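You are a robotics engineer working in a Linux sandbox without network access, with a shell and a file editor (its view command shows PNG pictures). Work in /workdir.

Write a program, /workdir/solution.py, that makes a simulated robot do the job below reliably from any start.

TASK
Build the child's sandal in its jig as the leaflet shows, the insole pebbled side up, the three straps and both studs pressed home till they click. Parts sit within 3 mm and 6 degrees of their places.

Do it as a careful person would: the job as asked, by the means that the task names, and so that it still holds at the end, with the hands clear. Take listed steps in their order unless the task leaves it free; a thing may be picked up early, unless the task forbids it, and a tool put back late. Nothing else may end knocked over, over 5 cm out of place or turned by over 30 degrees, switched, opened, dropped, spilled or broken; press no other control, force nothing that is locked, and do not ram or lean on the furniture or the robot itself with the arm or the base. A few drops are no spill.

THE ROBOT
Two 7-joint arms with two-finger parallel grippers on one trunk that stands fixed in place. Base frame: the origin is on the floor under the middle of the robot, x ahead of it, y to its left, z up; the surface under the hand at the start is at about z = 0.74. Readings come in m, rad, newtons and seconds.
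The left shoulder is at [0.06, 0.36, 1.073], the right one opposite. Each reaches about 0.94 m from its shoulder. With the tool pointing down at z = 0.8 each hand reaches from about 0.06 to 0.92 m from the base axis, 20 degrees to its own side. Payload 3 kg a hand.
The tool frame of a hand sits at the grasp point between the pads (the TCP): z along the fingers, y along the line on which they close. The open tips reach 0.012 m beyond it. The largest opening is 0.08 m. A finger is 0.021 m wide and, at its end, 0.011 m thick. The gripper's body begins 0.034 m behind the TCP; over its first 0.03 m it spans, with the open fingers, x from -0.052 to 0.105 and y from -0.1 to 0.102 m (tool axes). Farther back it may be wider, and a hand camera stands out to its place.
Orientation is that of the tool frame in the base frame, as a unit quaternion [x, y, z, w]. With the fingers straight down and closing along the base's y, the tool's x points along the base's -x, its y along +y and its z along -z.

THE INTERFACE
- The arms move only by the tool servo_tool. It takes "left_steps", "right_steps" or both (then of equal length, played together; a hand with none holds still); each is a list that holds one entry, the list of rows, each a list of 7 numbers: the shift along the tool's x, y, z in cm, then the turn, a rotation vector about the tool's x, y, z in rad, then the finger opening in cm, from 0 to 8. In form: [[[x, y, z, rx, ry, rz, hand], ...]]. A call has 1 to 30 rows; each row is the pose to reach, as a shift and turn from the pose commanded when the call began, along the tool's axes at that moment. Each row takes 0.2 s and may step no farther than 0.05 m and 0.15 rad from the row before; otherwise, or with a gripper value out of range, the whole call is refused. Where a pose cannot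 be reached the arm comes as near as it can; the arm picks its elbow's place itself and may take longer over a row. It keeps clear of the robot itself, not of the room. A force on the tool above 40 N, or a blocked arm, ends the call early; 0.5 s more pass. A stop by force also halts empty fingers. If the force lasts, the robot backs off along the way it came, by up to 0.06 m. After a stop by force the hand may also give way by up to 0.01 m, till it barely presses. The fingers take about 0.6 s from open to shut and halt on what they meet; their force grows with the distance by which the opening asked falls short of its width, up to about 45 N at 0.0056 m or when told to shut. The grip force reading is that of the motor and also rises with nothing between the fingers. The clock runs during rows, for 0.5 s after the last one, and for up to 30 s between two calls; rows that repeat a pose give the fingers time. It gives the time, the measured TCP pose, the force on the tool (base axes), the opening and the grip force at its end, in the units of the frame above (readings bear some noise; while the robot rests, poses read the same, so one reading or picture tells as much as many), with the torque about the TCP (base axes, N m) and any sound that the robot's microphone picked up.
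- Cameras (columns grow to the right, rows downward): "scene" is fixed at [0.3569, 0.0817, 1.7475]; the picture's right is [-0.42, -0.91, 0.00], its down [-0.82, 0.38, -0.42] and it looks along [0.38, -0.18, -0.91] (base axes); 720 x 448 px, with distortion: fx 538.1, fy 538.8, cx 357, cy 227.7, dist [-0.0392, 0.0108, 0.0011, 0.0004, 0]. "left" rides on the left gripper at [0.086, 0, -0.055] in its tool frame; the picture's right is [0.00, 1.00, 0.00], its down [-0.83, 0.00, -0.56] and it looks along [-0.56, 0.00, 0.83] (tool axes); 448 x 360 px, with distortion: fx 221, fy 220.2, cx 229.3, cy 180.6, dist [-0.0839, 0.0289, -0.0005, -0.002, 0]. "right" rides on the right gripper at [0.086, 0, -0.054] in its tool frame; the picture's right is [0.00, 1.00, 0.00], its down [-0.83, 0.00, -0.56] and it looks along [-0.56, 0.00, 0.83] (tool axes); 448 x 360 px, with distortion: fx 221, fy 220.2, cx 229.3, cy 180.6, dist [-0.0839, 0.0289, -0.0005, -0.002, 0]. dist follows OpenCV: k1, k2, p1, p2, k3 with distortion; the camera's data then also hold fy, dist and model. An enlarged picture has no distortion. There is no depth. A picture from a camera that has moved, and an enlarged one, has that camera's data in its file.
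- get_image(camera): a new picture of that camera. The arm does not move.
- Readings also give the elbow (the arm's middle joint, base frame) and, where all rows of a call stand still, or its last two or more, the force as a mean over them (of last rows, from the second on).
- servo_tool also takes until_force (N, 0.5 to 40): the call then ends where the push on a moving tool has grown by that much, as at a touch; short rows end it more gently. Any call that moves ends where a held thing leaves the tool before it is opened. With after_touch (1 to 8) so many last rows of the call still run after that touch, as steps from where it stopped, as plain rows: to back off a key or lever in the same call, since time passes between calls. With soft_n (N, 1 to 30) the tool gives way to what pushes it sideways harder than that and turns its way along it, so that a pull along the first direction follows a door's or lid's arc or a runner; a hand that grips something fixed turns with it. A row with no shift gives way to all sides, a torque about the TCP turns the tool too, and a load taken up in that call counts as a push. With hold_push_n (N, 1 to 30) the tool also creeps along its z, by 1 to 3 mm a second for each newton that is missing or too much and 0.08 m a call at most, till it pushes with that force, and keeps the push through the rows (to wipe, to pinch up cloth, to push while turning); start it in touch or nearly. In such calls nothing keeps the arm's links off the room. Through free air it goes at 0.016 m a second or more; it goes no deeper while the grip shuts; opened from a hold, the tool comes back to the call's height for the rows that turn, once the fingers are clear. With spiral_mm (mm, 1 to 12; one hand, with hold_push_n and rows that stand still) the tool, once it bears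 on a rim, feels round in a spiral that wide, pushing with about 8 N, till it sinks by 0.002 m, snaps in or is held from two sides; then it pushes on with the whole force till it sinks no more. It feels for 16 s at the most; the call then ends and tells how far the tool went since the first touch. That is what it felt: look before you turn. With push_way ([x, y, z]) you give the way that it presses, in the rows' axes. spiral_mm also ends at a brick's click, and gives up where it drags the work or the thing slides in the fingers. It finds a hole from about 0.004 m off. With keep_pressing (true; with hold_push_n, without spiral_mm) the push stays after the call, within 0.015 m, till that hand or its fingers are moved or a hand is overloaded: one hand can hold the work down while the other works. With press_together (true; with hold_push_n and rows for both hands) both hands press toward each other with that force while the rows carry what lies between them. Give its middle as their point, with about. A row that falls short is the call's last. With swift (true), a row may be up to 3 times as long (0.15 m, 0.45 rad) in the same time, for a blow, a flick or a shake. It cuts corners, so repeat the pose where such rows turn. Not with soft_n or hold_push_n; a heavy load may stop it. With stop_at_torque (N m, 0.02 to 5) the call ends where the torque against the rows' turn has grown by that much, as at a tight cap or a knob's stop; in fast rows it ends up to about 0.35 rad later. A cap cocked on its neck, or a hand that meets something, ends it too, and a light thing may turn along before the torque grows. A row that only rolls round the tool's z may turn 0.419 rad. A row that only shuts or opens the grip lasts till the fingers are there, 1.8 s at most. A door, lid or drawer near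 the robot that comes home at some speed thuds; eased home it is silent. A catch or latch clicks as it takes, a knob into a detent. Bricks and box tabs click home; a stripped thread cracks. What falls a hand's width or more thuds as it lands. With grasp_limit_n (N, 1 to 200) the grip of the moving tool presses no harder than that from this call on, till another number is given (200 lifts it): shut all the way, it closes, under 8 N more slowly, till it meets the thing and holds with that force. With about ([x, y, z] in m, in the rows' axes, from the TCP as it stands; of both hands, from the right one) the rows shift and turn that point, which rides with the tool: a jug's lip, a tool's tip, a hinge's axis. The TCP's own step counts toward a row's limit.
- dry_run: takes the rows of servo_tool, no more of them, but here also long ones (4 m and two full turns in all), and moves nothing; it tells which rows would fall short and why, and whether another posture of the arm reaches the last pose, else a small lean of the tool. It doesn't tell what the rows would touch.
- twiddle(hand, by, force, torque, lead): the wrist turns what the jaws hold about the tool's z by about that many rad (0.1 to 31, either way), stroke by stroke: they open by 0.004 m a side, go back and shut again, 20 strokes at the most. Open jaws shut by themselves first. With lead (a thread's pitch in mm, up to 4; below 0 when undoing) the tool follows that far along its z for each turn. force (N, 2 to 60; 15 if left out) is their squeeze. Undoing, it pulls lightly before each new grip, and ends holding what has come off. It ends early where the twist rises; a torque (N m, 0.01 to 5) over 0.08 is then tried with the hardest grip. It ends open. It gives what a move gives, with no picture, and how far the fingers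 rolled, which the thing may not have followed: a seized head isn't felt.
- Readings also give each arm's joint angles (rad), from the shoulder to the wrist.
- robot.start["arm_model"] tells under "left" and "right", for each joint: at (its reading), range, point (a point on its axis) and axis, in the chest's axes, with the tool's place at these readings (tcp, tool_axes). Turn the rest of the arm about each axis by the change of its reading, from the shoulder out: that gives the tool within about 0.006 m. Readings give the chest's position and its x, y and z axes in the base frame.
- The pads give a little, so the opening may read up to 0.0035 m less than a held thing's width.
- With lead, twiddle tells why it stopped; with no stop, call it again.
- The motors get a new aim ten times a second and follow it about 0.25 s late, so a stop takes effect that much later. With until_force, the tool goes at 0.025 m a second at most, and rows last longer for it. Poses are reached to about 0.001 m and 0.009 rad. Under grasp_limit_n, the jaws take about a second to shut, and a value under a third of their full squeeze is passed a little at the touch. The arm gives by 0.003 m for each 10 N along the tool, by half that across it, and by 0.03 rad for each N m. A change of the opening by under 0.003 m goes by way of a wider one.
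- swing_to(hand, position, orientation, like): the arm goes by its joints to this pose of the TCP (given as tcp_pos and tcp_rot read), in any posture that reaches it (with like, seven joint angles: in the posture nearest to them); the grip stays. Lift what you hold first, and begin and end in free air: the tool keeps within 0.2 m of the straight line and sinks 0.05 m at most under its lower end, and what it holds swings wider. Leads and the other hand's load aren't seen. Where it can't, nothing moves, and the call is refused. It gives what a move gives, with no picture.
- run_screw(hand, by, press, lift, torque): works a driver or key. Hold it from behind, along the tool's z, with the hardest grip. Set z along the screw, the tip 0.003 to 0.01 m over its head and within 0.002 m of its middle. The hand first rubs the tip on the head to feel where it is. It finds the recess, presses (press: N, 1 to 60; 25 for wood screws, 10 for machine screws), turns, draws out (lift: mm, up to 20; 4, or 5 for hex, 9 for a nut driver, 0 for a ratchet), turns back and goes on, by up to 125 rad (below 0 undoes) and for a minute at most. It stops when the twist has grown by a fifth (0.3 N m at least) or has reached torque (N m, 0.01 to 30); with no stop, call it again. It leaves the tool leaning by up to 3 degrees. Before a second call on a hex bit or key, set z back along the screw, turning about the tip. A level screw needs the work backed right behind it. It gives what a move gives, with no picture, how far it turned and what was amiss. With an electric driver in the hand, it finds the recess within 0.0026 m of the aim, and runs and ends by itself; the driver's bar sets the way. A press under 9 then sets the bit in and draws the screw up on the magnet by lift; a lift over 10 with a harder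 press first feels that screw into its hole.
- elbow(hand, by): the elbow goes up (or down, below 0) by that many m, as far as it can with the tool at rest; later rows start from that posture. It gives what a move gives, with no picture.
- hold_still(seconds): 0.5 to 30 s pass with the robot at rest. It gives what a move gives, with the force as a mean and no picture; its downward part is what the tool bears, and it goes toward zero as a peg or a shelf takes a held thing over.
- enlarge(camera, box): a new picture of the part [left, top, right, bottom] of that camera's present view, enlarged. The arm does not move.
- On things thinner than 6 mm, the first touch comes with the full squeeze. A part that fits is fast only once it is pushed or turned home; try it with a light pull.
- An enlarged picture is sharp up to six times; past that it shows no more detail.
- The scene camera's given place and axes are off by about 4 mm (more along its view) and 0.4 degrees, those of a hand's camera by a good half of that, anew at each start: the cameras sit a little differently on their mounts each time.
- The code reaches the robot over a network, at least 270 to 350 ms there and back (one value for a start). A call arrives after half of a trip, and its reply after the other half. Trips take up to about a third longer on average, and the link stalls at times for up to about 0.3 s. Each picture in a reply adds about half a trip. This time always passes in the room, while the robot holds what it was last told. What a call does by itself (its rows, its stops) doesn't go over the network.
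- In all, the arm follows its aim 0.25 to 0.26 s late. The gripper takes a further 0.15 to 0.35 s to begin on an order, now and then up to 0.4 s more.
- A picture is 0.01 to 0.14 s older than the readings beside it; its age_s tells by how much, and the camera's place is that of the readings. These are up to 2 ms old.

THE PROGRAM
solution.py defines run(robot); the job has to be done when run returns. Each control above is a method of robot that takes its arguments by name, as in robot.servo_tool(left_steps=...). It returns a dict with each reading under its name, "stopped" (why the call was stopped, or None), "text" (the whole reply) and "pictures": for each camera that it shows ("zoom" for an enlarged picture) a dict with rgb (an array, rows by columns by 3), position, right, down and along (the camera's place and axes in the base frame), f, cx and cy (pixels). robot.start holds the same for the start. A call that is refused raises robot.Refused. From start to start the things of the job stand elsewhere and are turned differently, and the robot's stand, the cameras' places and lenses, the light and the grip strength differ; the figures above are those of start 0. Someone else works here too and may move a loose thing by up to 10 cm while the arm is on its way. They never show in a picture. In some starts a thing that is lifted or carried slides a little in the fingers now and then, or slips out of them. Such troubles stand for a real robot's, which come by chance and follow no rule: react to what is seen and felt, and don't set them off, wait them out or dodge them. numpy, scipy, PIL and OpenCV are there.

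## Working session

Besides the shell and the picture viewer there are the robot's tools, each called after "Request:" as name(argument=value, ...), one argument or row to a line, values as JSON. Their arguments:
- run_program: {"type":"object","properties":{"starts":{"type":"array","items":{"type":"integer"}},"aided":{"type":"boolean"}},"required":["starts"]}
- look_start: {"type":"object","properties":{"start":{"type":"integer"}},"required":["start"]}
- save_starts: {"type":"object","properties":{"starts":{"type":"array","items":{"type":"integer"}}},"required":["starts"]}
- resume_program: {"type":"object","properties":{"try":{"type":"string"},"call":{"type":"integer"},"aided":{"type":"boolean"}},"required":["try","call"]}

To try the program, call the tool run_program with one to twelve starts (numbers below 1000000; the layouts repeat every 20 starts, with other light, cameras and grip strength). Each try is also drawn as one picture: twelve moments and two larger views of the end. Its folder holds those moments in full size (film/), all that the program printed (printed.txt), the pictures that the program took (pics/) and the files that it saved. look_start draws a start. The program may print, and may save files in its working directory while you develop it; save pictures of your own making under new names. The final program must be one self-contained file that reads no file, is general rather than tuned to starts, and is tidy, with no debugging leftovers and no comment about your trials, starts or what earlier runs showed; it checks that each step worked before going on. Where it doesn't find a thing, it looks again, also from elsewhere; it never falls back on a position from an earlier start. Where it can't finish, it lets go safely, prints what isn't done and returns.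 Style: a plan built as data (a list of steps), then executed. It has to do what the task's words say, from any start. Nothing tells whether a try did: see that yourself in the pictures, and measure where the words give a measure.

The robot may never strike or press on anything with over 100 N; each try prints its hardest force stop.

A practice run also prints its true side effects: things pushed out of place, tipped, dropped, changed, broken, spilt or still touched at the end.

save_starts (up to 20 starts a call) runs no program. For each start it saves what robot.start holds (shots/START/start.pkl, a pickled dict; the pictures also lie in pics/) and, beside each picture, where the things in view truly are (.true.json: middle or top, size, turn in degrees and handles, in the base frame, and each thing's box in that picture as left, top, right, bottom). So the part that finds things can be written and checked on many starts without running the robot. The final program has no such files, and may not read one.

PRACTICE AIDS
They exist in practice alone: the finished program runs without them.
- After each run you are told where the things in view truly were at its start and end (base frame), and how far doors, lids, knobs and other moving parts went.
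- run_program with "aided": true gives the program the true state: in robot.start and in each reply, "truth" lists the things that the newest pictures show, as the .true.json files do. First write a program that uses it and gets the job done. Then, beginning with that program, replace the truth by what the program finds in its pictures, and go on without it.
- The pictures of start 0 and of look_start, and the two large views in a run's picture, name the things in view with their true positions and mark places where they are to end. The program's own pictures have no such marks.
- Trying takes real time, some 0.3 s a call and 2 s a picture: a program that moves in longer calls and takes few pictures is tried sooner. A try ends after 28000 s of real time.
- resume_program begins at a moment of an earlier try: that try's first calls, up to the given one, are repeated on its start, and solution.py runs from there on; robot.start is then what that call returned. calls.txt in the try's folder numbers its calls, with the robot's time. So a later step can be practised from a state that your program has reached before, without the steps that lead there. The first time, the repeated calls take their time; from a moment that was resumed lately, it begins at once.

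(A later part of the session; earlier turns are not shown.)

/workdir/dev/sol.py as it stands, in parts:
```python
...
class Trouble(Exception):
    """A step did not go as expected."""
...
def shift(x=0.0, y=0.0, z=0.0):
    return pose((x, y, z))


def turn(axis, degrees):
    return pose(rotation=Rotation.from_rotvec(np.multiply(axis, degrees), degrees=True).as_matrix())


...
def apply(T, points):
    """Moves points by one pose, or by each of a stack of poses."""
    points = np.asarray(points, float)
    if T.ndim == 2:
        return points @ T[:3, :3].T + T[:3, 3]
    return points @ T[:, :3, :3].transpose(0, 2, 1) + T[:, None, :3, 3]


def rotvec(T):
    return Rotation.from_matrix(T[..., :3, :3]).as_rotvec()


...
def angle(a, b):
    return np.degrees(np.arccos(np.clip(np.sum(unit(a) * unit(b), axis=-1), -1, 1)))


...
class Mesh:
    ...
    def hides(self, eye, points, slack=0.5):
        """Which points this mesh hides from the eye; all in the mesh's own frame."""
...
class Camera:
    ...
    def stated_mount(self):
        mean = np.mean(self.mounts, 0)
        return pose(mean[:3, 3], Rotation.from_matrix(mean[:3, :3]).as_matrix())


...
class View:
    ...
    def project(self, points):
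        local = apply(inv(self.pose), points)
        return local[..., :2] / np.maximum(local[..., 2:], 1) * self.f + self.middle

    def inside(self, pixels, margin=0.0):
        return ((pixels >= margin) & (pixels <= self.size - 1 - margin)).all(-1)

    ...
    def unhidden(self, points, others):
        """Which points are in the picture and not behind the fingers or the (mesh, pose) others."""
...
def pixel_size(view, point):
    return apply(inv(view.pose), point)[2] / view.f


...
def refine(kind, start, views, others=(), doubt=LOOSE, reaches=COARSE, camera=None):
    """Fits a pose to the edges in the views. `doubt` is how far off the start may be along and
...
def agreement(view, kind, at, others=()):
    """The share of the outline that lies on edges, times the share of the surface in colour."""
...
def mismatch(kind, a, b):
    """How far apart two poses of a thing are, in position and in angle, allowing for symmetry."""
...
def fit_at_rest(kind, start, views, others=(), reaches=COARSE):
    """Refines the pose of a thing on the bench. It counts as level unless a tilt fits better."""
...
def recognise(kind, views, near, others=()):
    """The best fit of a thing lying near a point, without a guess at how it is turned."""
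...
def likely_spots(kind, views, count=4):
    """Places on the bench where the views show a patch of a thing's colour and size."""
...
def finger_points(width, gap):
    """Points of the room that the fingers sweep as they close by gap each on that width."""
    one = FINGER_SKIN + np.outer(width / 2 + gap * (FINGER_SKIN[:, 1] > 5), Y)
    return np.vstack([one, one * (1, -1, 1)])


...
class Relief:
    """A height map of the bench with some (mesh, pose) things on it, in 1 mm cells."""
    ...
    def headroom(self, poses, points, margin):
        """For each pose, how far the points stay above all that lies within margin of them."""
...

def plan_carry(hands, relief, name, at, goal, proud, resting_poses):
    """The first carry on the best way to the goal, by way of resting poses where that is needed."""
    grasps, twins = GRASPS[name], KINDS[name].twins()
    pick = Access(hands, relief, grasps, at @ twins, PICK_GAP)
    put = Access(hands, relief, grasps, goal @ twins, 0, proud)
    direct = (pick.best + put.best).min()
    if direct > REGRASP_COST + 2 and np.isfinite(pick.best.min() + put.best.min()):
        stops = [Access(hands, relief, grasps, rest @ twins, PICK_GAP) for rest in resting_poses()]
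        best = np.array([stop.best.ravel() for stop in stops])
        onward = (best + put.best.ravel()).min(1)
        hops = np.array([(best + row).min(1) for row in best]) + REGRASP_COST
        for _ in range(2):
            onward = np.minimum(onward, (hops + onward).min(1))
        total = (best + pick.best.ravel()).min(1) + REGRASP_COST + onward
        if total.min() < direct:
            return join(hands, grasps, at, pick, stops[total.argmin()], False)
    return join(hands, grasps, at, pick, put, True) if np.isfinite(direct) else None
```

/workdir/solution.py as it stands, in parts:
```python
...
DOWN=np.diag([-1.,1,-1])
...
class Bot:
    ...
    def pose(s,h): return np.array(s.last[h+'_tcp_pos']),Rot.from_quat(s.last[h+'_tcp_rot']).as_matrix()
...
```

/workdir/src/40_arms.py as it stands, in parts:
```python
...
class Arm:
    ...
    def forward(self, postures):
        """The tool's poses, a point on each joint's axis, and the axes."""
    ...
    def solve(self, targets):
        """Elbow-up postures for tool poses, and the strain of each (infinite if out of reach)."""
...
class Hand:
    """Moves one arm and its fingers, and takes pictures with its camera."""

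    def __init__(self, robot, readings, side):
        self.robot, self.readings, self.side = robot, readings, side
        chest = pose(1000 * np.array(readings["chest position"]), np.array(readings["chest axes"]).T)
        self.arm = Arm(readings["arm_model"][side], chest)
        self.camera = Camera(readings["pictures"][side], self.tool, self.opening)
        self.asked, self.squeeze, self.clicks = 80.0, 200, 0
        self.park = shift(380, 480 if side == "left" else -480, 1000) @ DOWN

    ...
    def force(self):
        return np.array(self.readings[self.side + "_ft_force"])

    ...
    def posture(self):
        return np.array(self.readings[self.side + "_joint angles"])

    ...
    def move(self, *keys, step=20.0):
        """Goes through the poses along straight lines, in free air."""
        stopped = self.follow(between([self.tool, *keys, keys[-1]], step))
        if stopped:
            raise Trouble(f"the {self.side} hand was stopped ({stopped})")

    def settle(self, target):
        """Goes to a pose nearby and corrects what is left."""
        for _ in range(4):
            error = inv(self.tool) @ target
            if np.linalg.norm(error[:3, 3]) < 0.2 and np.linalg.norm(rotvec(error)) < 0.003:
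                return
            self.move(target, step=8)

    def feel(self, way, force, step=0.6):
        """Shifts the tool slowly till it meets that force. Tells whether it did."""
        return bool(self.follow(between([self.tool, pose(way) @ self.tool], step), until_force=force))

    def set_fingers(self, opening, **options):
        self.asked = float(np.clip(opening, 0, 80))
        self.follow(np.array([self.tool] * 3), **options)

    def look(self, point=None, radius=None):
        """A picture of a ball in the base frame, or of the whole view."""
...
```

```bash
cd /workdir; cat > src/60_bench.py <<'E'


# ---------------------------------------------------------------- keeping track of the bench

SURE, LIKELY = 0.5, 0.25
TALLEST, CLEARANCE = 85.0, 15.0
BOARDS = {"strap board": (0, -220, 0), "sole board": (0, 225, 0)}
PARTS = tuple(GRASPS)


class Bench:
    """Where things are, and the moves and pictures that keep that up to date."""

    def __init__(self, robot):
        readings = dict(robot.start)
        self.hands = [Hand(robot, readings, side) for side in HANDS]
        self.active = list(self.hands)
        self.table, self.places, self.views = TABLE, {}, {}

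    def shapes(self, *left_out):
        return [(KINDS[name].mesh, at) for name, at in self.places.items() if name not in left_out]

    def relief(self, *left_out):
        return Relief(self.table, self.shapes(*left_out))

    def centre(self, name):
        return apply(self.places[name], KINDS[name].mesh.centre)

    # ------------------------------------------------------------ getting about

    def raised(self, hand, tools, relief):
        """The poses, lifted as far as it takes for the hand and its load to pass over everything."""
        points = np.vstack([BODY_SKIN[::3], finger_points(min(hand.opening, hand.asked), 8)[::5]])
        if hand.load:
            points = np.vstack([points, apply(hand.held, KINDS[hand.load].mesh.cloud[:300])])
        lift = np.maximum(CLEARANCE - relief.headroom(tools, points, 18),
                          self.table + TALLEST - apply(tools, points)[..., 2].min(1))
        tools = tools.copy()
        tools[:, 2, 3] += np.maximum(lift, 0)
        return tools

    def glide(self, hand, target):
        """Goes up, and over to the lowest safe point above the target."""
        relief = self.relief()
        target = self.raised(hand, target[None], relief)[0]
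        goal, retracted = hand.arm.solve(np.array([target, hand.park]))[0]
        for stops in ([hand.posture, goal], [hand.posture, retracted, goal]):
            postures = np.vstack([np.linspace(a, b, int(np.abs(b - a).max() / 0.06) + 2)
                                  for a, b in zip(stops, stops[1:])])
            path = hand.arm.forward(postures)[0]
            path[0], path[-1] = hand.tool, target
            high = self.raised(hand, path, relief)
            if (high - path)[:, 2, 3].max() < 30 or high[:, 2, 3].max() < self.table + 230:
                break
        high[:, 2, 3] = ndimage.maximum_filter1d(high[:, 2, 3], 3)
        hand.move(high[0], high[0], *high[2:-1:2], high[-1], target, step=35)
        if mismatch(KINDS["jig"], hand.tool, target)[1] > 4 or \
                np.linalg.norm((hand.tool - target)[:3, 3]) > 6:
            hand.swing(target, goal)
        return target

    def travel(self, hand, target):
        """Like glide, once the other hand is out of the way."""
        for other in self.active:
            if other is not hand:
                self.glide(other, other.park)
        self.active = [hand]
        return self.glide(hand, target)

    # ------------------------------------------------------------ looking

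    def look_at(self, point, radius, earlier=(), hands=None, name=None, height=None):
        """Takes a picture of a ball from a free, easy place, unlike those of the earlier views."""
        height, relief, choices = height or 135 + 0.9 * radius, self.relief(), []
        marks = apply(self.places[name], KINDS[name].mesh.cloud[:25]) if name else point[None]
        for hand in hands or self.hands:
            mount = hand.camera.stated_mount[:3, 3]
            tools = np.array([pose(point) @ turn(Z, azimuth) @ shift(-back * height, 0, height)
                              @ DOWN @ pose(-mount)
                              for azimuth in range(0, 360, 30) for back in (0.4, 0.7, 1.1)])
            tools = self.raised(hand, tools, relief)
            postures, strain = hand.arm.solve(tools)
            eyes = apply(tools, mount[None])[:, 0]
            cost = strain + 3 * np.linalg.norm(eyes - point, axis=1) / height
            cost += 0.25 * np.abs(postures - hand.posture).max(1) + 1.0 * (hand not in self.active)
            for view in earlier:
                cost += np.clip(50 - angle(eyes - point, view.eye - point), 0, 50) / 12
            for k in np.argsort(cost)[:12]:
                hidden = np.zeros(len(marks), bool)
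                for mesh, at in self.shapes(name) if name else ():
                    hidden |= mesh.hides(apply(inv(at), eyes[k]), apply(inv(at), marks), 1.5)
                choices.append((cost[k] + 5 * hidden.mean(), hand, tools[k]))
        cost, hand, tool = min(choices, key=lambda choice: choice[0])
        if not np.isfinite(cost):
            raise Trouble("no hand can get a view of that place")
        hand.asked = 80.0 if hand.tool[2, 3] > self.table + TALLEST + TIP - 2 else hand.asked
        self.travel(hand, tool)
        return hand.look(point, radius)

    def look_twice(self, point, radius, earlier=(), **options):
        first = self.look_at(point, radius, earlier, **options)
        return [first, self.look_at(point, radius, [*earlier, first], **options)]

    def sightings(self, name, views, rejected=()):
        """Fits of a thing at the likely places in the views, the best first."""
        kind, fits = KINDS[name], []
        for spot in likely_spots(kind, views):
            showing = [v for v in views if v.inside(v.project(spot), 10)
                       and v.unhidden(spot[None], ())[0]]
            showing.sort(key=lambda view: pixel_size(view, spot))
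            if showing and all(np.linalg.norm((spot - r)[:2]) > 20 for r in rejected):
                fits.append(recognise(kind, showing[:3], spot, self.shapes(name)))
                if fits[-1].grade > 0.65:
                    break
        return sorted(fits, key=lambda fit: -fit.grade)

    def find_jig(self):
        """Finds the jig and the leaflet behind it, and measures both cameras' mounts on the jig."""
        jig, views, fits = KINDS["jig"], [], []
        for x, y in ((480, 170), (580, 230), (400, 300)):
            for hand, side in zip(self.hands, (1, -1)):
                self.glide(hand, shift(x, side * y, 1040) @ turn(Z, -15 * side) @ DOWN)
                views.append(hand.look())
            fits = [fit for fit in self.sightings("jig", views) if fit.grade > LIKELY]
            if fits:
                break
        if not fits:
            raise Trouble("the jig is not in sight")
        self.places["jig"] = fits[0].pose
        behind = self.centre("jig") + (290, 0, 120)
        self.places["leaflet"] = recognise(KINDS["leaflet"], views, behind).pose
        for hand in self.hands:
            views = []
            for height in (150, 330, 150, 150, 300):
                views.append(self.look_at(self.centre("jig"), 135, views, [hand], height=height))
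            starts = [self.places["jig"] @ turn(Z, a) for a in (0, 180)]
            start = max((fit_at_rest(jig, at, views[1::3]) for at in starts), key=lambda f: f.grade)
            fit = refine(jig, start.pose, views, (), LEVEL, COARSE + FINE[2:], hand.camera)
            if fit.grade < SURE:
                raise Trouble(f"the {hand.side} camera shows no clear jig")
            self.places["jig"] = fit.pose
        self.table = self.places["jig"][2, 3] - PLATE

    def survey(self):
        """Finds the boards and, roughly, every part."""
        jig, views = self.places["jig"], []
        for x, y in ((-80, -260), (130, -260), (20, 0), (0, 225))[::-1 if self.active[0].side == "left" else 1]:
            views += self.look_twice(apply(jig, (x, y, 0)), 175)
        for name, place in BOARDS.items():
            spot = apply(jig, place)
            near = sorted(views, key=lambda view: np.linalg.norm(view.project(spot) - view.size / 2))
            self.places[name] = recognise(KINDS[name], near[:4], spot).pose
        for name in PARTS:
            fits = self.sightings(name, views)
            if fits and fits[0].grade > LIKELY:
                self.places[name] = fits[0].pose
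        for name in PARTS:
            if name not in self.places:
                self.examine(name)

    def measure(self, name, earlier=()):
        """Fits a thing to two close pictures of its last known place. Tells whether it is there."""
        kind, others = KINDS[name], self.shapes(name)
        views = self.look_twice(self.centre(name), kind.mesh.radius + 14, earlier, name=name)
        fit = fit_at_rest(kind, self.places[name], views, others)
        if fit.grade < SURE + 0.1:
            fit = max(fit, recognise(kind, views, self.centre(name), others), key=lambda f: f.grade)
        self.views[name] = views
        if fit.grade >= SURE:
            self.places[name] = fit.pose
        return fit.grade >= SURE

    def examine(self, name):
        """Measures a thing; if it isn't where it was, searches ever more of the bench for it."""
        if name in self.places and (self.measure(name) or self.measure(name, self.views[name])):
            return
        jig = self.places["jig"]
        areas = [self.centre(name)] if name in self.places else []
        areas += [apply(jig, (x, y, 0)) for x, y in (
            (0, 0), (-80, -260), (130, -260), (0, 225), (0, -450), (-130, 0), (150, 330), (-100, 380))]
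        rejected = []
        self.places.pop(name, None)
        for area in areas:
            for fit in self.sightings(name, self.look_twice(area, 190), rejected)[:2]:
                if fit.grade > LIKELY:
                    self.places[name] = fit.pose
                    if self.measure(name):
                        return
                    rejected.append(self.centre(name))
                    del self.places[name]
        raise Trouble(f"the {name} is nowhere in sight")
E
cat > src/70_building.py <<'E'


# ---------------------------------------------------------------- building

@dataclass
class Step:
    """Sets a part on a base. `place` is its pose there; it first meets the base `entry` above
    that, may be let go `proud` above it, and is pressed with up to `push` newtons till it clicks."""
    part: str
    base: str
    place: np.ndarray
    entry: float
    proud: float = 1.0
    push: float = 0.0


SQUEEZE = 30


class Builder:
    """Carries out steps, checking each."""

    def __init__(self, robot):
        self.bench = Bench(robot)
        self.clicked = set()

    def goal(self, step):
        return self.bench.places[step.base] @ step.place

    def resting_poses(self, name):
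        return []

    def pick(self, name, carry):
        bench, hand, kind = self.bench, carry.hand, KINDS[name]
        hand.asked = min(80.0, carry.grasp.width + 2 * PICK_GAP)
        bench.travel(hand, bench.places[name] @ carry.grasp.tool)
        view = hand.look(bench.centre(name), kind.mesh.radius + 14)
        others = bench.shapes(name)
        if (agreement(view, kind, bench.places[name], others) or 0) < LIKELY:
            raise Trouble(f"the {name} has moved")
        target = bench.places[name] @ carry.grasp.tool
        if hand.feel((target - hand.tool)[:3, 3] + 12 * Z, 8, step=5):
            raise Trouble(f"the fingers met something above the {name}")
        hand.settle(shift(z=12) @ target)
        if hand.feel((target - hand.tool)[:3, 3], 5, step=1.2):
            raise Trouble(f"the fingers met something beside the {name}")
        hand.settle(target)
        hand.set_fingers(0, grasp_limit_n=SQUEEZE)
        if not -4.5 < hand.opening - carry.grasp.width < 2.5:
            hand.set_fingers(carry.grasp.width + 2 * PICK_GAP)
            raise Trouble(f"the fingers did not close on the {name}")
        hand.load, hand.held = name, inv(carry.grasp.tool)
        del bench.places[name]
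        hand.move(shift(z=15) @ hand.tool, step=3)

    def check_load(self, hand, radius):
        """Measures how the part sits in the fingers, and gives the picture."""
        kind, at = KINDS[hand.load], hand.tool @ hand.held
        view = hand.look(apply(at, kind.mesh.centre), radius)
        firm = refine(kind, at, [view], (), (0.3,) * 3 + (1,) * 3, FINE)
        slid = refine(kind, at, [view], (), (3,) * 3 + (8,) * 3)
        fit = slid if slid.grade > firm.grade + 0.08 else firm
        if fit.grade < LIKELY:
            raise Trouble(f"the {hand.load} is not as it should be in the fingers")
        hand.held = inv(hand.tool) @ fit.pose
        return view

    def put(self, step, carry):
        bench, hand, name = self.bench, carry.hand, step.part
        radius = KINDS[name].mesh.radius
        twin = inv(self.goal(step)) @ carry.goal

        def above(height):
            return shift(z=height) @ self.goal(step) @ twin @ inv(hand.held)

        def height():
            return (hand.tool - above(0))[2, 3]

        bench.travel(hand, above(0))
        self.check_load(hand, radius + 12)
        hand.settle(shift(z=height()) @ above(0))
        if hand.feel((above(step.entry + 7) - hand.tool)[:3, 3], 8, step=5):
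            raise Trouble(f"the {name} met something on its way down")
        self.check_load(hand, radius + 25)
        hand.settle(above(step.entry + 4))
        hand.feel((carry.lift - 1.5 * (carry.lift == 0) - height()) * Z, 5)
        self.note("first", height(), hand.force)
        if step.push:
            clicks = hand.clicks
            for _ in range(12):
                hand.feel(-1.0 * Z, 20, 0.5)
                self.note("push", height(), hand.force, hand.clicks - clicks)
                if hand.force[2] > step.push:
                    break
        hand.move(pose(np.clip(0.25 * hand.force, -8, 8)) @ hand.tool, step=2)
        bench.places[name], hand.load = self.goal(step) @ twin, None
        hand.set_fingers(hand.opening + 5.5)
        hand.move(shift(z=20) @ hand.tool, step=4)

    def note(self, *what):
        pass

    def is_home(self, step):
        distance, turned = mismatch(KINDS[step.part], self.bench.places[step.part], self.goal(step))
        return distance < 2.2 and turned < 4

    def carry_out(self, step):
        bench = self.bench
        for _ in range(3):
            bench.examine(step.part)
            if self.is_home(step):
                return
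            carry = plan_carry(bench.hands, bench.relief(step.part), step.part, bench.places[step.part],
                               self.goal(step), step.proud, lambda: self.resting_poses(step.part))
            self.pick(step.part, carry)
            self.put(step, carry)
        raise Trouble("no luck")
E
cat > src/80_plan.py <<'E'


# ---------------------------------------------------------------- the job

PLAN = [
    Step("sole", "jig", shift(), entry=10.4),
    Step("cushion", "sole", shift(*POCKETS["cushion"], BED - INSERT), entry=INSERT, proud=6.5),
    Step("shank", "sole", shift(*POCKETS["shank"], BED - INSERT), entry=INSERT, proud=6.5),
    Step("ring", "sole", shift(*POCKETS["ring"], BED - INSERT), entry=INSERT, proud=6.5),
    Step("core", "ring", shift(), entry=INSERT, proud=6.5),
    Step("insole", "sole", shift(z=BED), entry=RIM - BED),
    Step("toe strap", "sole", shift(*SOCKETS["toe strap"], RIM), entry=TAB, push=28),
    Step("instep strap", "sole", shift(*SOCKETS["instep strap"], RIM), entry=TAB, push=28),
    Step("heel strap", "sole", shift(*SOCKETS["heel strap"], RIM), entry=TAB, push=28),
    Step("pink stud", "toe strap", shift(z=POST_FOOT["toe strap"]), entry=7, push=20),
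    Step("yellow stud", "instep strap", shift(z=POST_FOOT["instep strap"]), entry=7, push=20),
]


def run(robot):
    builder = Builder(robot)
    builder.bench.find_jig()
    builder.bench.survey()
    for step in PLAN:
        builder.carry_out(step)
E
python3 - <<'E'
p='src/40_arms.py';s=open(p).read()
s=s.replace("self.asked, self.squeeze, self.clicks = 80.0, 200, 0","self.asked, self.clicks, self.load, self.held = 80.0, 0, None, None")
s=s.replace('''    def settle(self, target):''','''    def swing(self, target, posture):
        """Goes by the joints, for a pose that the arm did not reach in the posture it was in."""
        self.move(shift(z=50) @ self.tool)
        try:
            self.call("swing_to", hand=self.side, like=posture.tolist(),
                      position=((target[:3, 3] + 50 * Z) / 1000).tolist(),
                      orientation=Rotation.from_matrix(target[:3, :3]).as_quat().tolist())
        except self.robot.Refused as refusal:
            raise Trouble(f"the {self.side} arm does not get there ({refusal})") from None
        self.move(target)

    def settle(self, target):''')
open(p,'w').write(s)
E
cat > dev/hooks.py <<'E'


# ================= development hooks (not part of the final program)
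import pickle as _pk, time as _tm, traceback as _tb
_LOG=[None];_ST={'n':0,'clock':0,'truth':{}}
def _log(*a):
    if _LOG[0] is None: _LOG[0]=open('dev.txt','w')
    def f(x):
        if isinstance(x,np.ndarray): return np.array2string(x,precision=1,suppress_small=True,separator=',').replace(' ','')
        return f'{x:.2f}' if isinstance(x,float) else str(x)
    print(f"[{_ST['n']} {_ST['clock']:.0f}s]",*map(f,a),file=_LOG[0],flush=True)
def _d(name,at):
    c=apply(at,KINDS[name].mesh.centre);return f'({c[0]:.1f},{c[1]:.1f},{c[2]:.1f}) y{np.degrees(np.arctan2(at[1,0],at[0,0])):.1f} t{angle(at[:3,2],Z):.1f}'
def _e(T): return np.r_[T[:3,3],np.degrees(rotvec(T))]
_KN={id(k):n for n,k in KINDS.items()}
def _pack(r):
    r=dict(r);r['pictures']={k:{**p,'rgb':cv2.imencode('.png',p['rgb'])[1]} for k,p in (r.get('pictures') or {}).items()};return r
class _Rec:
    def __init__(s,robot,save=True):
        s._r=robot;s.start=robot.start;s.Refused=robot.Refused;s._f=open('rec.pkl','wb') if save else None
        if save: _pk.dump(('start',{},_pack(robot.start)),s._f)
    def __getattr__(s,name):
        def call(**kw):
            _ST['n']+=1
            try: r=getattr(s._r,name)(**kw)
            except s.Refused as x:
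                _log('REFUSED',name,str(x)[:300])
                if s._f: _pk.dump((name,kw,str(x)),s._f);s._f.flush()
                raise
            if s._f: _pk.dump((name,kw,_pack(r)),s._f);s._f.flush()
            _ST['clock']=r.get('clock',0)
            if r['stopped'] and 'as much as was asked' not in r['stopped']: _log('STOP',r['stopped'][:200])
            for l in r['text'].split('\n'):
                if 'sound' in l.lower() or 'heard' in l.lower() or 'microphone' in l.lower(): _log('SOUND',l[:200])
            return r
        return call
def _wrap(owner,name,after=None,before=None):
    g=globals() if owner is None else None
    old=g[name] if g else getattr(owner,name)
    def new(*a,**k):
        if before: before(*a,**k)
        t=_tm.process_time();r=old(*a,**k)
        if after: after(r,_tm.process_time()-t,*a,**k)
        return r
    if g: g[name]=new
    else: setattr(owner,name,new)
_G=lambda f:[None if g is None else round(g,2) for g in f.grades]
_wrap(Bench,'sightings',lambda r,t,s,n,*a,**k:_log('sight',n,[(_d(n,f.pose),round(f.grade,2)) for f in r[:3]],t))
_wrap(Bench,'find_jig',lambda r,t,s:_log('jig',_d('jig',s.places['jig']),'leaflet',_d('leaflet',s.places['leaflet']),*[np.r_[h.camera.error[:3,3],1000*rotvec(h.camera.error)] for h in s.hands],t))
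_wrap(Bench,'survey',lambda r,t,s:_log('boards',*[_d(n,s.places[n]) for n in BOARDS],t))
_wrap(Bench,'measure',lambda r,t,s,n,*a:_log('measure',n,r,_d(n,s.places[n]),[round(agreement(v,KINDS[n],s.places[n],s.shapes(n)) or -1,2) for v in s.views[n]],t))
_wrap(Hand,'swing',before=lambda s,T,q:_log('SWING',s.side,_e(inv(T)@s.tool),s.posture,q))
_wrap(None,'plan_carry',lambda r,t,h,rel,n,at,*a:_log('plan',n,r and (r.hand.side,'final' if r.final else 'stage '+_d(n,r.goal),f'w{r.grasp.width} lift {r.lift:.1f} tilt {angle((at@r.grasp.tool)[:3,2],-Z):.0f}/{angle((r.goal@r.grasp.tool)[:3,2],-Z):.0f}'),t))
_wrap(Builder,'pick',lambda r,t,s,n,c:_log('picked',n,c.hand.opening))
def _pre(s,h,*a,**k): _ST['held']=h.held
_wrap(Builder,'check_load',lambda r,t,s,h,*a,**k:_log('load',h.load,'shift',apply(h.held,KINDS[h.load].mesh.centre)-apply(_ST['held'],KINDS[h.load].mesh.centre),'rot',np.degrees(rotvec(h.held@inv(_ST['held']))),round(agreement(r,KINDS[h.load],h.tool@h.held) or -1,2),'open',h.opening),_pre)
_wrap(Builder,'is_home',lambda r,t,s,st:_log('home?',st.part,r,_e(inv(s.goal(st))@s.bench.places[st.part]) if mismatch(KINDS[st.part],s.goal(st),s.bench.places[st.part])[0]<25 else ''))
_wrap(Hand,'feel',lambda r,t,s,w,f,*a,**k:_log('feel',w,r,s.force,s.tool[2,3]) if r else None)
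Builder.note=lambda s,*a:_log(*a)
_print=print
def print(*a,**k):
    if 'file' not in k: _log('PRINT',*a)
    _print(*a,**k)
_run=run
def run(robot,save=True):
    t=_tm.time()
    try: _run(_Rec(robot,save))
    except Exception:
        _log(_tb.format_exc()[-900:])
    _log('END real',_tm.time()-t,'cpu',_tm.process_time())
E
cat > mk.sh <<'E'
#!/bin/bash
cd /workdir; cat src/*.py > solution.py; if [ "$1" != final ]; then cat dev/hooks.py >> solution.py; fi; if [ -n "$2" ]; then cat $2 >> solution.py; fi; python3 -c "import solution"
E
chmod +x mk.sh; ./mk.sh
```

```text
(no output)
```

Request:
run_program(
  starts=[2],
)

```text
start 2: the program ran to its end; ended at 471 s after 158 calls; force stops 0; side effects: none; picture: runs/007_start2/film.png
truly, at the start (base frame, m): sandal jig middle [0.665, 0.015, 0.751], turned -90.0 degrees; sandal sole middle [0.702, 0.18, 0.769], turned -86.0 degrees; heel ring middle [0.56, -0.295, 0.76], turned -90.0 degrees; heel core middle [0.55, -0.235, 0.76], turned -90.0 degrees; shank middle [0.64, -0.295, 0.76], turned -90.0 degrees; ball cushion middle [0.717, -0.29, 0.76], turned -90.0 degrees; sandal insole middle [0.693, 0.304, 0.762], turned -86.0 degrees; toe strap middle [0.492, -0.248, 0.766], turned -93.0 degrees; instep strap middle [0.629, -0.388, 0.774], turned -15.0 degrees; heel strap middle [0.586, -0.155, 0.779], turned -90.0 degrees; pink stud middle [0.707, -0.228, 0.754], turned -151.0 degrees; yellow stud middle [0.788, -0.362, 0.746], turned 105.0 degrees; strap board middle [0.665, -0.205, 0.766], turned -90.0 degrees; sole board middle [0.698, 0.24, 0.749], turned -86.0 degrees; yellow duster middle [0.651, -0.574, 0.754]
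truly, at the end (base frame, m): sandal jig middle [0.665, 0.015, 0.751], turned -90.0 degrees; sandal sole middle [0.666, 0.014, 0.763], turned -90.0 degrees; heel core middle [0.55, -0.235, 0.76], turned -90.0 degrees; shank middle [0.64, -0.295, 0.76], turned -90.0 degrees; ball cushion middle [0.711, 0.016, 0.768], turned 90.0 degrees; sandal insole middle [0.693, 0.304, 0.762], turned -86.0 degrees; toe strap middle [0.492, -0.248, 0.766], turned -93.0 degrees; instep strap middle [0.629, -0.388, 0.774], turned -15.0 degrees; heel strap middle [0.586, -0.155, 0.779], turned -90.0 degrees; pink stud middle [0.707, -0.228, 0.754], turned -151.0 degrees; yellow stud middle [0.788, -0.362, 0.746], turned 105.0 degrees; strap board middle [0.665, -0.205, 0.766], turned -90.0 degrees; sandal leaflet middle [0.993, -0.002, 0.873], turned -85.0 degrees; sole board middle [0.698, 0.24, 0.749], turned -86.0 degrees; yellow-banded insole pair middle [0.544, 0.62, 0.749], turned -177.0 degrees; green-banded insole pair middle [0.638, 0.62, 0.749], turned 178.0 degrees
```

```bash
cd /workdir; cat runs/007_start2/dev.txt | cut -c1-230
```

```text
[4 0s] sight jig [('(664.4,13.2,751.4) y-0.3 t0.0', np.float64(0.64)), ('(660.9,-529.8,751.3) y-14.8 t0.0', np.float64(0.15)), ('(744.4,-458.2,751.3) y-109.3 t0.0', np.float64(0.05))] 2.79
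[34 0s] jig (665.2,14.4,753.2) y-0.1 t0.1 leaflet (995.7,-4.1,872.5) y5.3 t0.0 [1.,-1.4,-0.9,-1.4,0.3,-0.5] [-0.2,3.4,2.5,-2.3,-1.5,-1.] 9.06
[54 0s] sight sole [('(525.1,272.3,842.7) y179.7 t122.1', np.float64(0.79)), ('(702.2,179.8,770.1) y4.2 t1.9', np.float64(0.62)), ('(779.8,449.9,818.8) y54.2 t30.2', np.float64(0.3))] 27.21
[54 0s] sight insole [('(693.6,305.2,762.1) y4.2 t0.0', np.float64(0.83))] 1.15
[54 0s] sight cushion [('(716.7,-290.2,761.9) y-0.1 t0.0', np.float64(0.73))] 3.89
[54 0s] sight shank [('(781.0,-26.7,749.5) y-90.3 t0.0', np.float64(0.79))] 3.90
[54 0s] sight ring [('(559.4,-294.9,761.7) y13.7 t0.0', np.float64(0.71))] 2.75
[54 0s] sight core [('(549.6,-234.7,761.3) y7.3 t0.0', np.float64(0.84))] 0.51
[54 0s] sight toe strap [('(685.3,-340.8,852.4) y-84.7 t115.3', np.float64(0.59)), ('(616.0,445.8,760.6) y-102.2 t34.8', np.float64(0.51)), ('(505.3,-406.7,780.2) y-90.2 t42.7', np.float64(0.47))] 10.73
[54 0s] sight instep strap [('(627.8,-388.2,772.9) y74.1 t0.0', np.float64(0.69))] 3.97
[54 0s] sight heel strap [('(585.2,-155.4,781.3) y-0.1 t1.0', np.float64(0.71))] 6.86
[54 0s] sight pink stud [('(706.8,-227.7,756.3) y-25.4 t5.8', np.float64(0.74))] 1.80
[54 0s] sight yellow stud [('(787.4,-362.5,748.4) y16.1 t0.0', np.float64(0.83))] 0.54
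[54 0s] boards (664.7,-204.7,744.2) y-0.1 t0.0 (698.3,241.0,744.1) y4.2 t0.0 67.77
[59 0s] measure sole False (525.1,272.3,842.7) y179.7 t122.1 [0.0, 0.0] 6.50
[68 0s] measure sole False (525.1,272.3,842.7) y179.7 t122.1 [0.0, 0.04] 6.94
[73 0s] sight sole [('(702.2,179.2,768.5) y4.2 t0.0', np.float64(0.7))] 4.42
[78 0s] measure sole True (701.9,180.0,769.8) y4.2 t0.0 [0.76, 0.73] 1.39
[78 0s] home? sole False 
[78 0s] plan sole ('left', 'final', 'w58.3 lift 0.0 tilt 0/0') 0.17
[93 314s] picked sole 58.30
[95 0s] load sole shift [-0.,0.6,-1.] rot [-0.1,0.1,0.1] 0.75 open 58.30
[101 0s] load sole shift [0.6,0.1,0.4] rot [0.1,0.,0.1] 0.75 open 58.30
[106 338s] feel [-0.,-0.,-15.2] True [-1.3,-0.1,-1.] 770.70
[106 338s] first 3.04 [-1.3,-0.1,-1.]
[114 0s] measure sole True (665.1,14.4,764.0) y0.4 t0.0 [0.75, 0.78] 1.74
[114 0s] home? sole True [0.1,0.2,-0.3,-0.,-0.1,0.5]
[121 0s] measure cushion True (716.8,-289.7,762.0) y-0.3 t0.0 [0.91, 0.87] 1.07
[121 0s] home? cushion False 
[121 0s] plan cushion ('right', 'final', 'w30 lift 6.5 tilt 40/40') 0.11
[136 419s] picked cushion 28.80
[139 0s] load cushion shift [-1.4,-0.2,-0.6] rot [0.,-0.4,-0.2] 0.97 open 28.80
[145 0s] load cushion shift [-0.5,0.3,-0.4] rot [-0.,-0.4,0.] 0.96 open 28.80
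[150 447s] first 8.25 [0.,-0.4,1.4]
[158 0s] measure cushion True (710.7,15.7,770.0) y179.7 t11.2 [0.82, 0.75] 1.20
[158 0s] home? cushion False [-0.6,2.,5.1,2.8,-17.2,178.3]
[158 0s] plan cushion None 0.12
[158 0s] Traceback (most recent call last):
  File "solution.py", line 1429, in run
    try: _run(_Rec(robot,save))
         ~~~~^^^^^^^^^^^^^^^^^^
  File "solution.py", line 1362, in run
    builder.carry_out(step)
    ~~~~~~~~~~~~~~~~~^^^^^^
  File "solution.py", line 1335, in carry_out
    self.pick(step.part, carry)
    ~~~~~~~~~^^^^^^^^^^^^^^^^^^
  File "solution.py", line 1404, in new
    t=_tm.process_time();r=old(*a,**k)
                           ~~~^^^^^^^^
  File "solution.py", line 1254, in pick
    bench, hand, kind = self.bench, carry.hand, KINDS[name]
                                    ^^^^^^^^^^
AttributeError: 'NoneType' object has no attribute 'hand'

[158 0s] END real 378.75 cpu 105.19
```

```bash
cd /workdir; cat > dev/rp.py <<'E'
import sys,pickle,cv2,os,glob,numpy as np
sys.path.insert(0,'/workdir');sys.path.insert(0,'/workdir/dev')
def records(run):
    f=open(glob.glob(f'/workdir/runs/{run}*')[0]+'/rec.pkl','rb');R=[]
    while True:
        try: R.append(pickle.load(f))
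        except EOFError: return R
def unpack(r):
    r=dict(r);r['pictures']={k:{**p,'rgb':cv2.imdecode(p['rgb'],1)} for k,p in r['pictures'].items()};return r
class End(BaseException): pass
class Replay:
    class Refused(Exception): pass
    def __init__(s,run,upto=10**9):
        s.R=records(run);s.start=unpack(s.R[0][2]);s.k=0;s.upto=upto
    def __getattr__(s,name):
        def call(**kw):
            s.k+=1
            if s.k>=len(s.R) or s.k>s.upto: raise End('end')
            n,a,r=s.R[s.k]
            if n!=name: raise End(f'diverged at {s.k}: {name} vs {n}')
            if isinstance(r,str): raise s.Refused(r)
            return unpack(r)
        return call
E
cat > dev/calls.py <<'E'
from rp import *
from scipy.spatial.transform import Rotation as Ro
R=records(sys.argv[1]);np.set_printoptions(precision=1,suppress=True,linewidth=200)
for k in range(int(sys.argv[2]),min(len(R),int(sys.argv[3])+1)):
    n,a,r=R[k]
    if isinstance(r,str): print(k,n,'REFUSED',r);continue
    if n=='servo_tool':
        h='left' if 'left_steps' in a else 'right';rows=np.array(a[h+'_steps'][0])
        print(k,f"{r['clock']:.0f}",h[0],len(rows),np.r_[rows[-1,:3]*10,np.degrees(rows[-1,3:6]),rows[-1,6]*10],'->',1000*np.array(r[h+'_tcp_pos']),np.array(r[h+'_ft_force']),round(1000*r[h+'_opening'],1),*[f'{x}={v}' for x,v in a.items() if 'steps' not in x],(r['stopped'] or '')[:18])
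    else: print(k,n,a if n!='enlarge' else a['box'])
E
cd dev; python3 calls.py 007 79 150; python3 - <<'E'
from rp import *
R=records('007');print(R[106][2]['text']);print(R[107][2].keys());print(R[4][2].keys(),{k:v for k,v in R[4][2]['pictures']['zoom'].items() if k!='rgb'})
E
```

```text
79 289 l 30 [-73.1   7.3  83.5   1.1  -0.5 -96.2  66.3] -> [715.7 178.1 872.5] [0.3 0.4 0.6] 66.3 
80 294 l 18 [ 23.1 -21.9  34.9  -0.8  -0.9 -57.9  66.3] -> [683.8 183.4 838. ] [ 0.1 -0.4 -0.2] 66.3 
81 enlarge [16, 28, 428, 360]
82 297 l 11 [ 0.6 -0.2 52.2 -0.   0.  -0.  66.3] -> [682.4 182.9 785.3] [ 0.7  0.  -0.3] 66.3 until_force=8 
83 298 l 2 [-1.1  0.4 -0.5  0.2  0.4 -0.  66.3] -> [684.1 183.9 785.9] [0.6 0.3 0.7] 66.3 
84 300 l 2 [ 0.6 -0.5  0.1 -0.1 -0.  -0.  66.3] -> [684.  183.9 785.9] [-0.1 -0.2  0.2] 66.3 
85 301 l 2 [ 0.5 -0.5  0.1 -0.1 -0.  -0.  66.3] -> [683.3 183.5 785.7] [0.1 1.1 0.1] 66.3 
86 302 l 2 [-0.2 -0.1 -0.1 -0.1 -0.  -0.  66.3] -> [683.3 183.5 785.7] [0.1 0.2 0. ] 66.3 
87 305 l 10 [-0.2 -0.1 11.9  0.   0.  -0.  66.3] -> [683.5 182.4 774.3] [0.2 0.4 0.2] 66.3 until_force=5 
88 306 l 2 [-0.1  1.   0.5 -0.1 -0.  -0.  66.3] -> [683.6 183.8 773.1] [0.6 0.2 0.5] 66.3 
89 308 l 2 [ 0.1 -0.4 -0.7  0.2 -0.4 -0.  66.3] -> [684.2 183.2 774.7] [-0.8 -0.1  0.6] 66.3 
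90 309 l 2 [ 0.7  0.2  0.9  0.2  0.4 -0.  66.3] -> [682.9 183.2 773.5] [ 0.   0.  -0.3] 66.3 
91 310 l 2 [-0.6  0.1 -0.3 -0.1 -0.  -0.  66.3] -> [683.5 184.  773.4] [ 0.   0.3 -0.8] 66.3 
92 312 l 3 [ 0.  0. -0.  0.  0. -0.  0.] -> [683.6 183.8 773.6] [-2.   0.2  1.2] 58.3 grasp_limit_n=30 
93 314 l 7 [  0.  -0. -15.   0.   0.  -0.   0.] -> [683.5 183.3 788.9] [-0.2  0.4 -1. ] 58.3 
94 317 l 10 [  48.7 -161.3  -52.7   -0.1   -0.     4.3    0. ] -> [645.8  18.6 841.2] [ 1.4  0.  -0.5] 58.3 
95 enlarge [0, 0, 448, 360]
96 319 l 2 [-1.1 -0.3  0.  -0.1  0.1 -0.1  0. ] -> [647.4  18.7 840.6] [-0.4 -0.5 -1.3] 58.3 
97 321 l 2 [ 0.5 -0.4 -0.6 -0.1  0.1  0.   0. ] -> [646.6  18.  841.9] [ 0.6  0.8 -1.3] 58.3 
98 322 l 2 [-0.3  0.3  0.7  0.3 -0.4  0.   0. ] -> [647.3  18.9 841.6] [ 0.2 -1.  -1.6] 58.3 
99 323 l 2 [ 0.4 -0.6  0.4 -0.1 -0.   0.   0. ] -> [646.5  18.2 841. ] [0.1 0.  0.3] 58.3 
100 326 l 12 [-0.4  0.3 56.3  0.   0.   0.   0. ] -> [648.3  18.8 784.9] [-0.1  0.4 -1.5] 58.3 until_force=8 
101 enlarge [0, 0, 448, 360]
102 329 l 2 [ 0.8 -0.6  2.8 -0.1 -0.  -0.1  0. ] -> [647.3  18.4 781.5] [ 0.3  1.1 -1.5] 58.3 
103 330 l 2 [-0.2 -0.2 -0.6 -0.1 -0.  -0.1  0. ] -> [647.   18.1 782.1] [ 1.1  0.8 -1.3] 58.3 
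104 331 l 2 [-0.5  0.1  0.   0.2  0.3 -0.1  0. ] -> [647.9  17.7 782.8] [-0.4  0.2 -1.3] 58.3 
105 332 l 2 [ 0.4  0.5  0.7 -0.1 -0.1 -0.1  0. ] -> [646.6  18.5 781.4] [ 0.3  0.2 -1.5] 58.3 
106 338 l 26 [ 0.1 -0.1 15.2  0.   0.  -0.   0. ] -> [647.   18.3 770.7] [-1.3 -0.1 -1. ] 58.3 until_force=5 stopped in row 21 
107 339 l 2 [ 0.3 -0.   0.2  0.   0.  -0.   0. ] -> [647.   18.4 770.5] [ 0.8  0.4 -1.8] 58.3 
108 341 l 3 [ 0.   0.  -0.   0.   0.  -0.  63.8] -> [647.   18.4 770.5] [-0.1  0.3 -0.3] 63.6 
109 343 l 7 [ -0.1   0.1 -20.    0.    0.   -0.   63.8] -> [646.5  18.4 790.5] [-0.6  0.1  0.7] 63.6 
110 346 l 10 [  -8.2   -3.3 -161.4    0.3    0.2    0.5   63.8] -> [654.7  13.8 952.2] [ 0.2  0.  -0.4] 63.6 
111 enlarge [98, 25, 361, 237]
112 352 l 20 [-49.5  68.6   0.1  -0.1   0.1 113.7  80. ] -> [704.2  83.8 951.5] [-0.8  0.3  1.1] 79.8 
113 354 l 3 [ 4.7  0.7 -0.   0.   0.   6.3 80. ] -> [706.3  86.9 951.7] [-0.6 -0.6  0.2] 79.8 
114 enlarge [119, 95, 340, 272]
115 361 l 22 [ 186.1 -439.9  -63.7    0.     2.1 -109.    80. ] -> [ 419.7  469.4 1014.5] [-0.4  0.1 -0.5] 79.8 
116 362 l 4 [ 41.1   2.3  16.3   1.6  -0.9 -11.2  80. ] -> [380.8 480.1 999.9] [ 0.2 -0.1  0. ] 79.8 
117 368 r 24 [-334.   208.4  124.2   -0.1    0.3  -90.    80. ] -> [ 716.8 -272.1  877.4] [ 0.4 -0.2 -0.1] 80.0 
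118 enlarge [168, 82, 290, 180]
119 376 r 30 [ -8.    0.3 -12.7  -0.1   0.1  96.9  80. ] -> [ 716.5 -264.2  889.1] [ 0.  -0.2  0.2] 80.0 
120 382 r 26 [ 0.7  6.9 13.4 -0.1 -0.1 83.1 80. ] -> [ 716.3 -257.9  875.5] [ 0.6  1.  -0.9] 80.0 
121 enlarge [178, 142, 281, 225]
122 390 r 27 [  -6.2  -16.3   -7.9   25.1   -9.7 -107.7   38. ] -> [ 700.  -264.4  882.9] [-0.8 -1.4  0. ] 37.6 
123 395 r 19 [ -1.5 -36.9 -25.1  15.4  12.  -67.7  38. ] -> [ 716.1 -286.8  918.1] [-0.6  0.2 -0.2] 37.6 
124 enlarge [185, 191, 272, 261]
125 402 r 27 [-83.9  -0.1 100.8  -0.    0.    0.   38. ] -> [ 717.3 -286.9  787. ] [-0.1 -0.3 -1. ] 37.6 until_force=8 
126 403 r 2 [-0.3  0.5 -0.1  0.  -0.   0.1 38. ] -> [ 716.7 -286.1  787.2] [ 0.1  1.2 -1.7] 37.6 
127 404 r 2 [ 0.2 -0.1  0.6  0.  -0.   0.1 38. ] -> [ 716.4 -287.5  787.1] [ 0.5 -0.2  0.6] 37.6 
128 405 r 2 [-0.8 -0.4 -0.4  0.  -0.   0.1 38. ] -> [ 717.2 -286.7  786.2] [-0.2  0.  -0.9] 37.6 
129 407 r 2 [ 0.4  0.4 -0.6 -0.2  0.3 -0.2 38. ] -> [ 716.3 -285.7  787.1] [ 0.2 -0.2  0.4] 37.6 
130 410 r 11 [-7.1 -0.5  9.9  0.   0.   0.  38. ] -> [ 717.3 -287.1  774.4] [0.  0.1 1.1] 37.6 until_force=5 
131 411 r 2 [-0.1  0.5 -0.7  0.  -0.   0.1 38. ] -> [ 717.3 -287.   774.6] [-0.1 -0.1  0.4] 37.6 
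132 412 r 2 [-0.1  0.5 -0.5  0.  -0.   0.1 38. ] -> [ 716.4 -286.2  775.6] [0.2 0.2 0.2] 37.6 
133 414 r 2 [-0.1 -0.4  0.8  0.  -0.   0.1 38. ] -> [ 716.4 -286.5  774.7] [0.  0.3 0. ] 37.6 
134 415 r 2 [ 0.2 -0.4 -0.1  0.1 -0.3 -0.3 38. ] -> [ 717.  -287.1  775.3] [-0.9 -0.5  0.5] 37.6 
135 417 r 3 [-0. -0.  0. -0.  0. -0.  0.] -> [ 717.1 -287.   775.4] [-0.2  0.6  0.1] 28.8 grasp_limit_n=30 
136 419 r 7 [  9.6   0.  -11.5   0.   -0.   -0.    0. ] -> [ 717.4 -286.7  790.5] [ 0.  -0.6 -0.3] 28.8 
137 425 r 27 [-113.7   22.7 -177.9  -52.2  -27.2   96.     0. ] -> [695.3 -85.4 853.7] [0.4 0.6 0.1] 28.8 
138 429 r 16 [  9.7  94.4  26.5 -24.7  19.7  67.9   0. ] -> [711.2  11.2 844.3] [ 0.2 -0.2  1. ] 28.8 
139 enlarge [129, 179, 329, 340]
140 431 r 2 [1.2 0.3 1.  0.1 0.6 0.3 0. ] -> [711.5  12.5 844.1] [-0.5  0.4  0.3] 28.8 
141 433 r 2 [ 0.3 -0.  -0.   0.5 -0.2 -0.1  0. ] -> [711.4  12.4 843.6] [1.  1.  0.3] 28.8 
142 434 r 2 [ 0.7  0.1 -0.3 -0.2  0.1 -0.   0. ] -> [712.1  13.  844.8] [ 0.  -0.9 -0.7] 28.8 
143 435 r 2 [-0.5 -0.6  0.2 -0.3  0.2  0.   0. ] -> [710.9  12.9 844.3] [-0.2 -1.1  0.4] 28.8 
144 438 r 11 [-33.3   0.5  38.6  -0.   -0.   -0.    0. ] -> [711.9  13.5 793.3] [0.  0.1 0.3] 28.8 until_force=8 
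145 enlarge [93, 141, 364, 360]
146 440 r 2 [-2.1 -0.7  2.1  0.5  0.2 -0.2  0. ] -> [711.7  12.4 790.2] [-0.8 -0.5 -0.1] 28.8 
147 442 r 2 [ 0.8 -0.5  0.5 -0.2 -0.2 -0.   0. ] -> [710.9  13.  790.2] [0.  0.3 0. ] 28.8 
148 443 r 2 [ 0.3  0.3  0.1 -0.2 -0.2 -0.   0. ] -> [711.5  14.1 790.3] [-0.3 -0.2  0.3] 28.8 
149 444 r 2 [-0.6 -0.3 -0.6 -0.   0.1  0.3  0. ] -> [710.8  13.1 790.1] [-0.5 -0.2  0.3] 28.8 
150 447 r 9 [-3.4 -0.   4.   0.  -0.   0.   0. ] -> [710.9  13.4 786.6] [ 0.  -0.4  1.4] 28.8 until_force=5 
clock: 337.5
left_tcp_pos: [0.647, 0.0183, 0.7707]
left_tcp_rot: [-0.004, 1.0, 0.003, 0.002]
left_ft_force: [-1.3, -0.1, -1.0]
left_wrist_torque: [0.03, 0.0, -0.01]
left_opening: 0.0583
left_grasp_force: 26.8
left_joint angles: [0.496, 0.824, 0.035, 1.646, -0.051, 0.672, 0.569]
left_elbow: [0.3138, 0.2212, 1.2275]
right_tcp_pos: [0.3822, -0.481, 0.9991]
right_tcp_rot: [0.0, 1.0, 0.001, 0.002]
right_ft_force: [0.3, -0.5, -0.4]
right_wrist_torque: [0.01, -0.01, -0.01]
right_opening: 0.08
right_grasp_force: 0.0
right_joint angles: [-0.304, -0.546, -0.061, 2.805, -0.038, 0.881, -0.332]
right_elbow: [-0.0291, -0.3352, 1.3853]
left joints allow a turn about the tool's z of: [4.712, -1.92]
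chest position: [0.0, -0.0002, 1.073]
chest axes: [[1.0, 0.0, 0.0], [0.0, 1.0, 0.0], [0.0, 0.0, 1.0]]
stopped in row 21 (left hand): the force on the tool changed by as much as was asked; the commanded pose now lies on the row's line, as far along as the tool got
dict_keys(['stopped', 'text', 'clock', 'left_tcp_pos', 'left_tcp_rot', 'left_ft_force', 'left_wrist_torque', 'left_opening', 'left_grasp_force', 'left_joint angles', 'left_elbow', 'right_tcp_pos', 'right_tcp_rot', 'right_ft_force', 'right_wrist_torque', 'right_opening', 'right_grasp_force', 'right_joint angles', 'right_elbow', "left joints allow a turn about the tool's z of", 'chest position', 'chest axes', 'pictures'])
dict_keys(['stopped', 'text', '0.93 times; it has an f, cx and cy of its own', 'pictures']) {'position': array([ 0.3968, -0.1916,  1.0947]), 'right': array([-0.2542,  0.9671, -0.0016]), 'down': array([0.799 , 0.2109, 0.5631]), 'along': array([ 0.5449,  0.1418, -0.8264]), 'f': 206.1, 'cx': 226.5, 'cy': 179.3, 'age_s': 0.097}
```

```bash
cd /workdir; cat > dev/x1.py <<'E'

def _run(robot):
    b=Bench(robot);h=b.hands[1];b.active=[h]
    T=shift(660,0,900)@DOWN;b.glide(h,T)
    def go(tag,rows,**k):
        p0=h.tool;r=h.call('servo_tool',right_steps=[[[*(np.array(x[:3])/10).tolist(),*np.radians(x[3:6]).tolist(),8] for x in rows]],**k)
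        _log(tag,np.array(rows[-1],float),'abs',_e(inv(T)@h.tool)*[1,1,1,10,10,10])
    Z6=[0]*6
    for i in range(3): go('zero',[Z6]*2)
    for i in range(10): go('x.2',[[.2,0,0,0,0,0]])
    for i in range(8): go('x-.2',[[-.2,0,0,0,0,0]])
    for i in range(8): go('y.2',[[0,.2,0,0,0,0]])
    for i in range(2):
        h.call('hold_still',seconds=2);_log('hold',_e(inv(T)@h.tool)*[1,1,1,10,10,10])
    for i in range(4):
        go('z10',[[0,0,k*(1-2*(i%2)),0,0,0] for k in range(1,11)]);go('zero',[Z6]*5)
    for i in range(6):
        go('z10f',[[0,0,10*(1-2*(i%2)),0,0,0]]*2)
    for i in range(8):
        go('z1',[[0,0,.5,0,0,0],[0,0,1,0,0,0]])
E
./mk.sh dev dev/x1.py
```

```text
(no output)
```

Request:
run_program(
  starts=[2],
  aided=true,
)

```text
start 2: the program ran to its end; ended at 81 s after 54 calls; force stops 0; side effects: none; picture: runs/008_start2/film.png
truly, at the start (base frame, m): sandal jig middle [0.665, 0.015, 0.751], turned -90.0 degrees; sandal sole middle [0.702, 0.18, 0.769], turned -86.0 degrees; heel ring middle [0.56, -0.295, 0.76], turned -90.0 degrees; heel core middle [0.55, -0.235, 0.76], turned -90.0 degrees; shank middle [0.64, -0.295, 0.76], turned -90.0 degrees; ball cushion middle [0.717, -0.29, 0.76], turned -90.0 degrees; sandal insole middle [0.693, 0.304, 0.762], turned -86.0 degrees; toe strap middle [0.492, -0.248, 0.766], turned -93.0 degrees; instep strap middle [0.629, -0.388, 0.774], turned -15.0 degrees; heel strap middle [0.586, -0.155, 0.779], turned -90.0 degrees; pink stud middle [0.707, -0.228, 0.754], turned -151.0 degrees; yellow stud middle [0.788, -0.362, 0.746], turned 105.0 degrees; strap board middle [0.665, -0.205, 0.766], turned -90.0 degrees; sole board middle [0.698, 0.24, 0.749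], turned -86.0 degrees; yellow duster middle [0.651, -0.574, 0.754]
truly, at the end (base frame, m): sandal jig middle [0.665, 0.015, 0.751], turned -90.0 degrees; sandal sole middle [0.702, 0.18, 0.769], turned -86.0 degrees; heel ring middle [0.56, -0.295, 0.76], turned -90.0 degrees; heel core middle [0.55, -0.235, 0.76], turned -90.0 degrees; shank middle [0.64, -0.295, 0.76], turned -90.0 degrees; ball cushion middle [0.717, -0.29, 0.76], turned -90.0 degrees; sandal insole middle [0.693, 0.304, 0.762], turned -86.0 degrees; toe strap middle [0.492, -0.248, 0.766], turned -93.0 degrees; instep strap middle [0.629, -0.388, 0.774], turned -15.0 degrees; heel strap middle [0.586, -0.155, 0.779], turned -90.0 degrees; pink stud middle [0.707, -0.228, 0.754], turned -151.0 degrees; yellow stud middle [0.788, -0.362, 0.746], turned 105.0 degrees; strap board middle [0.665, -0.205, 0.766], turned -90.0 degrees; sole board middle [0.698, 0.24, 0.749], turned -86.0 degrees; sandal leaflet middle [0.993, -0.002, 0.873], turned -85.0 degrees
```

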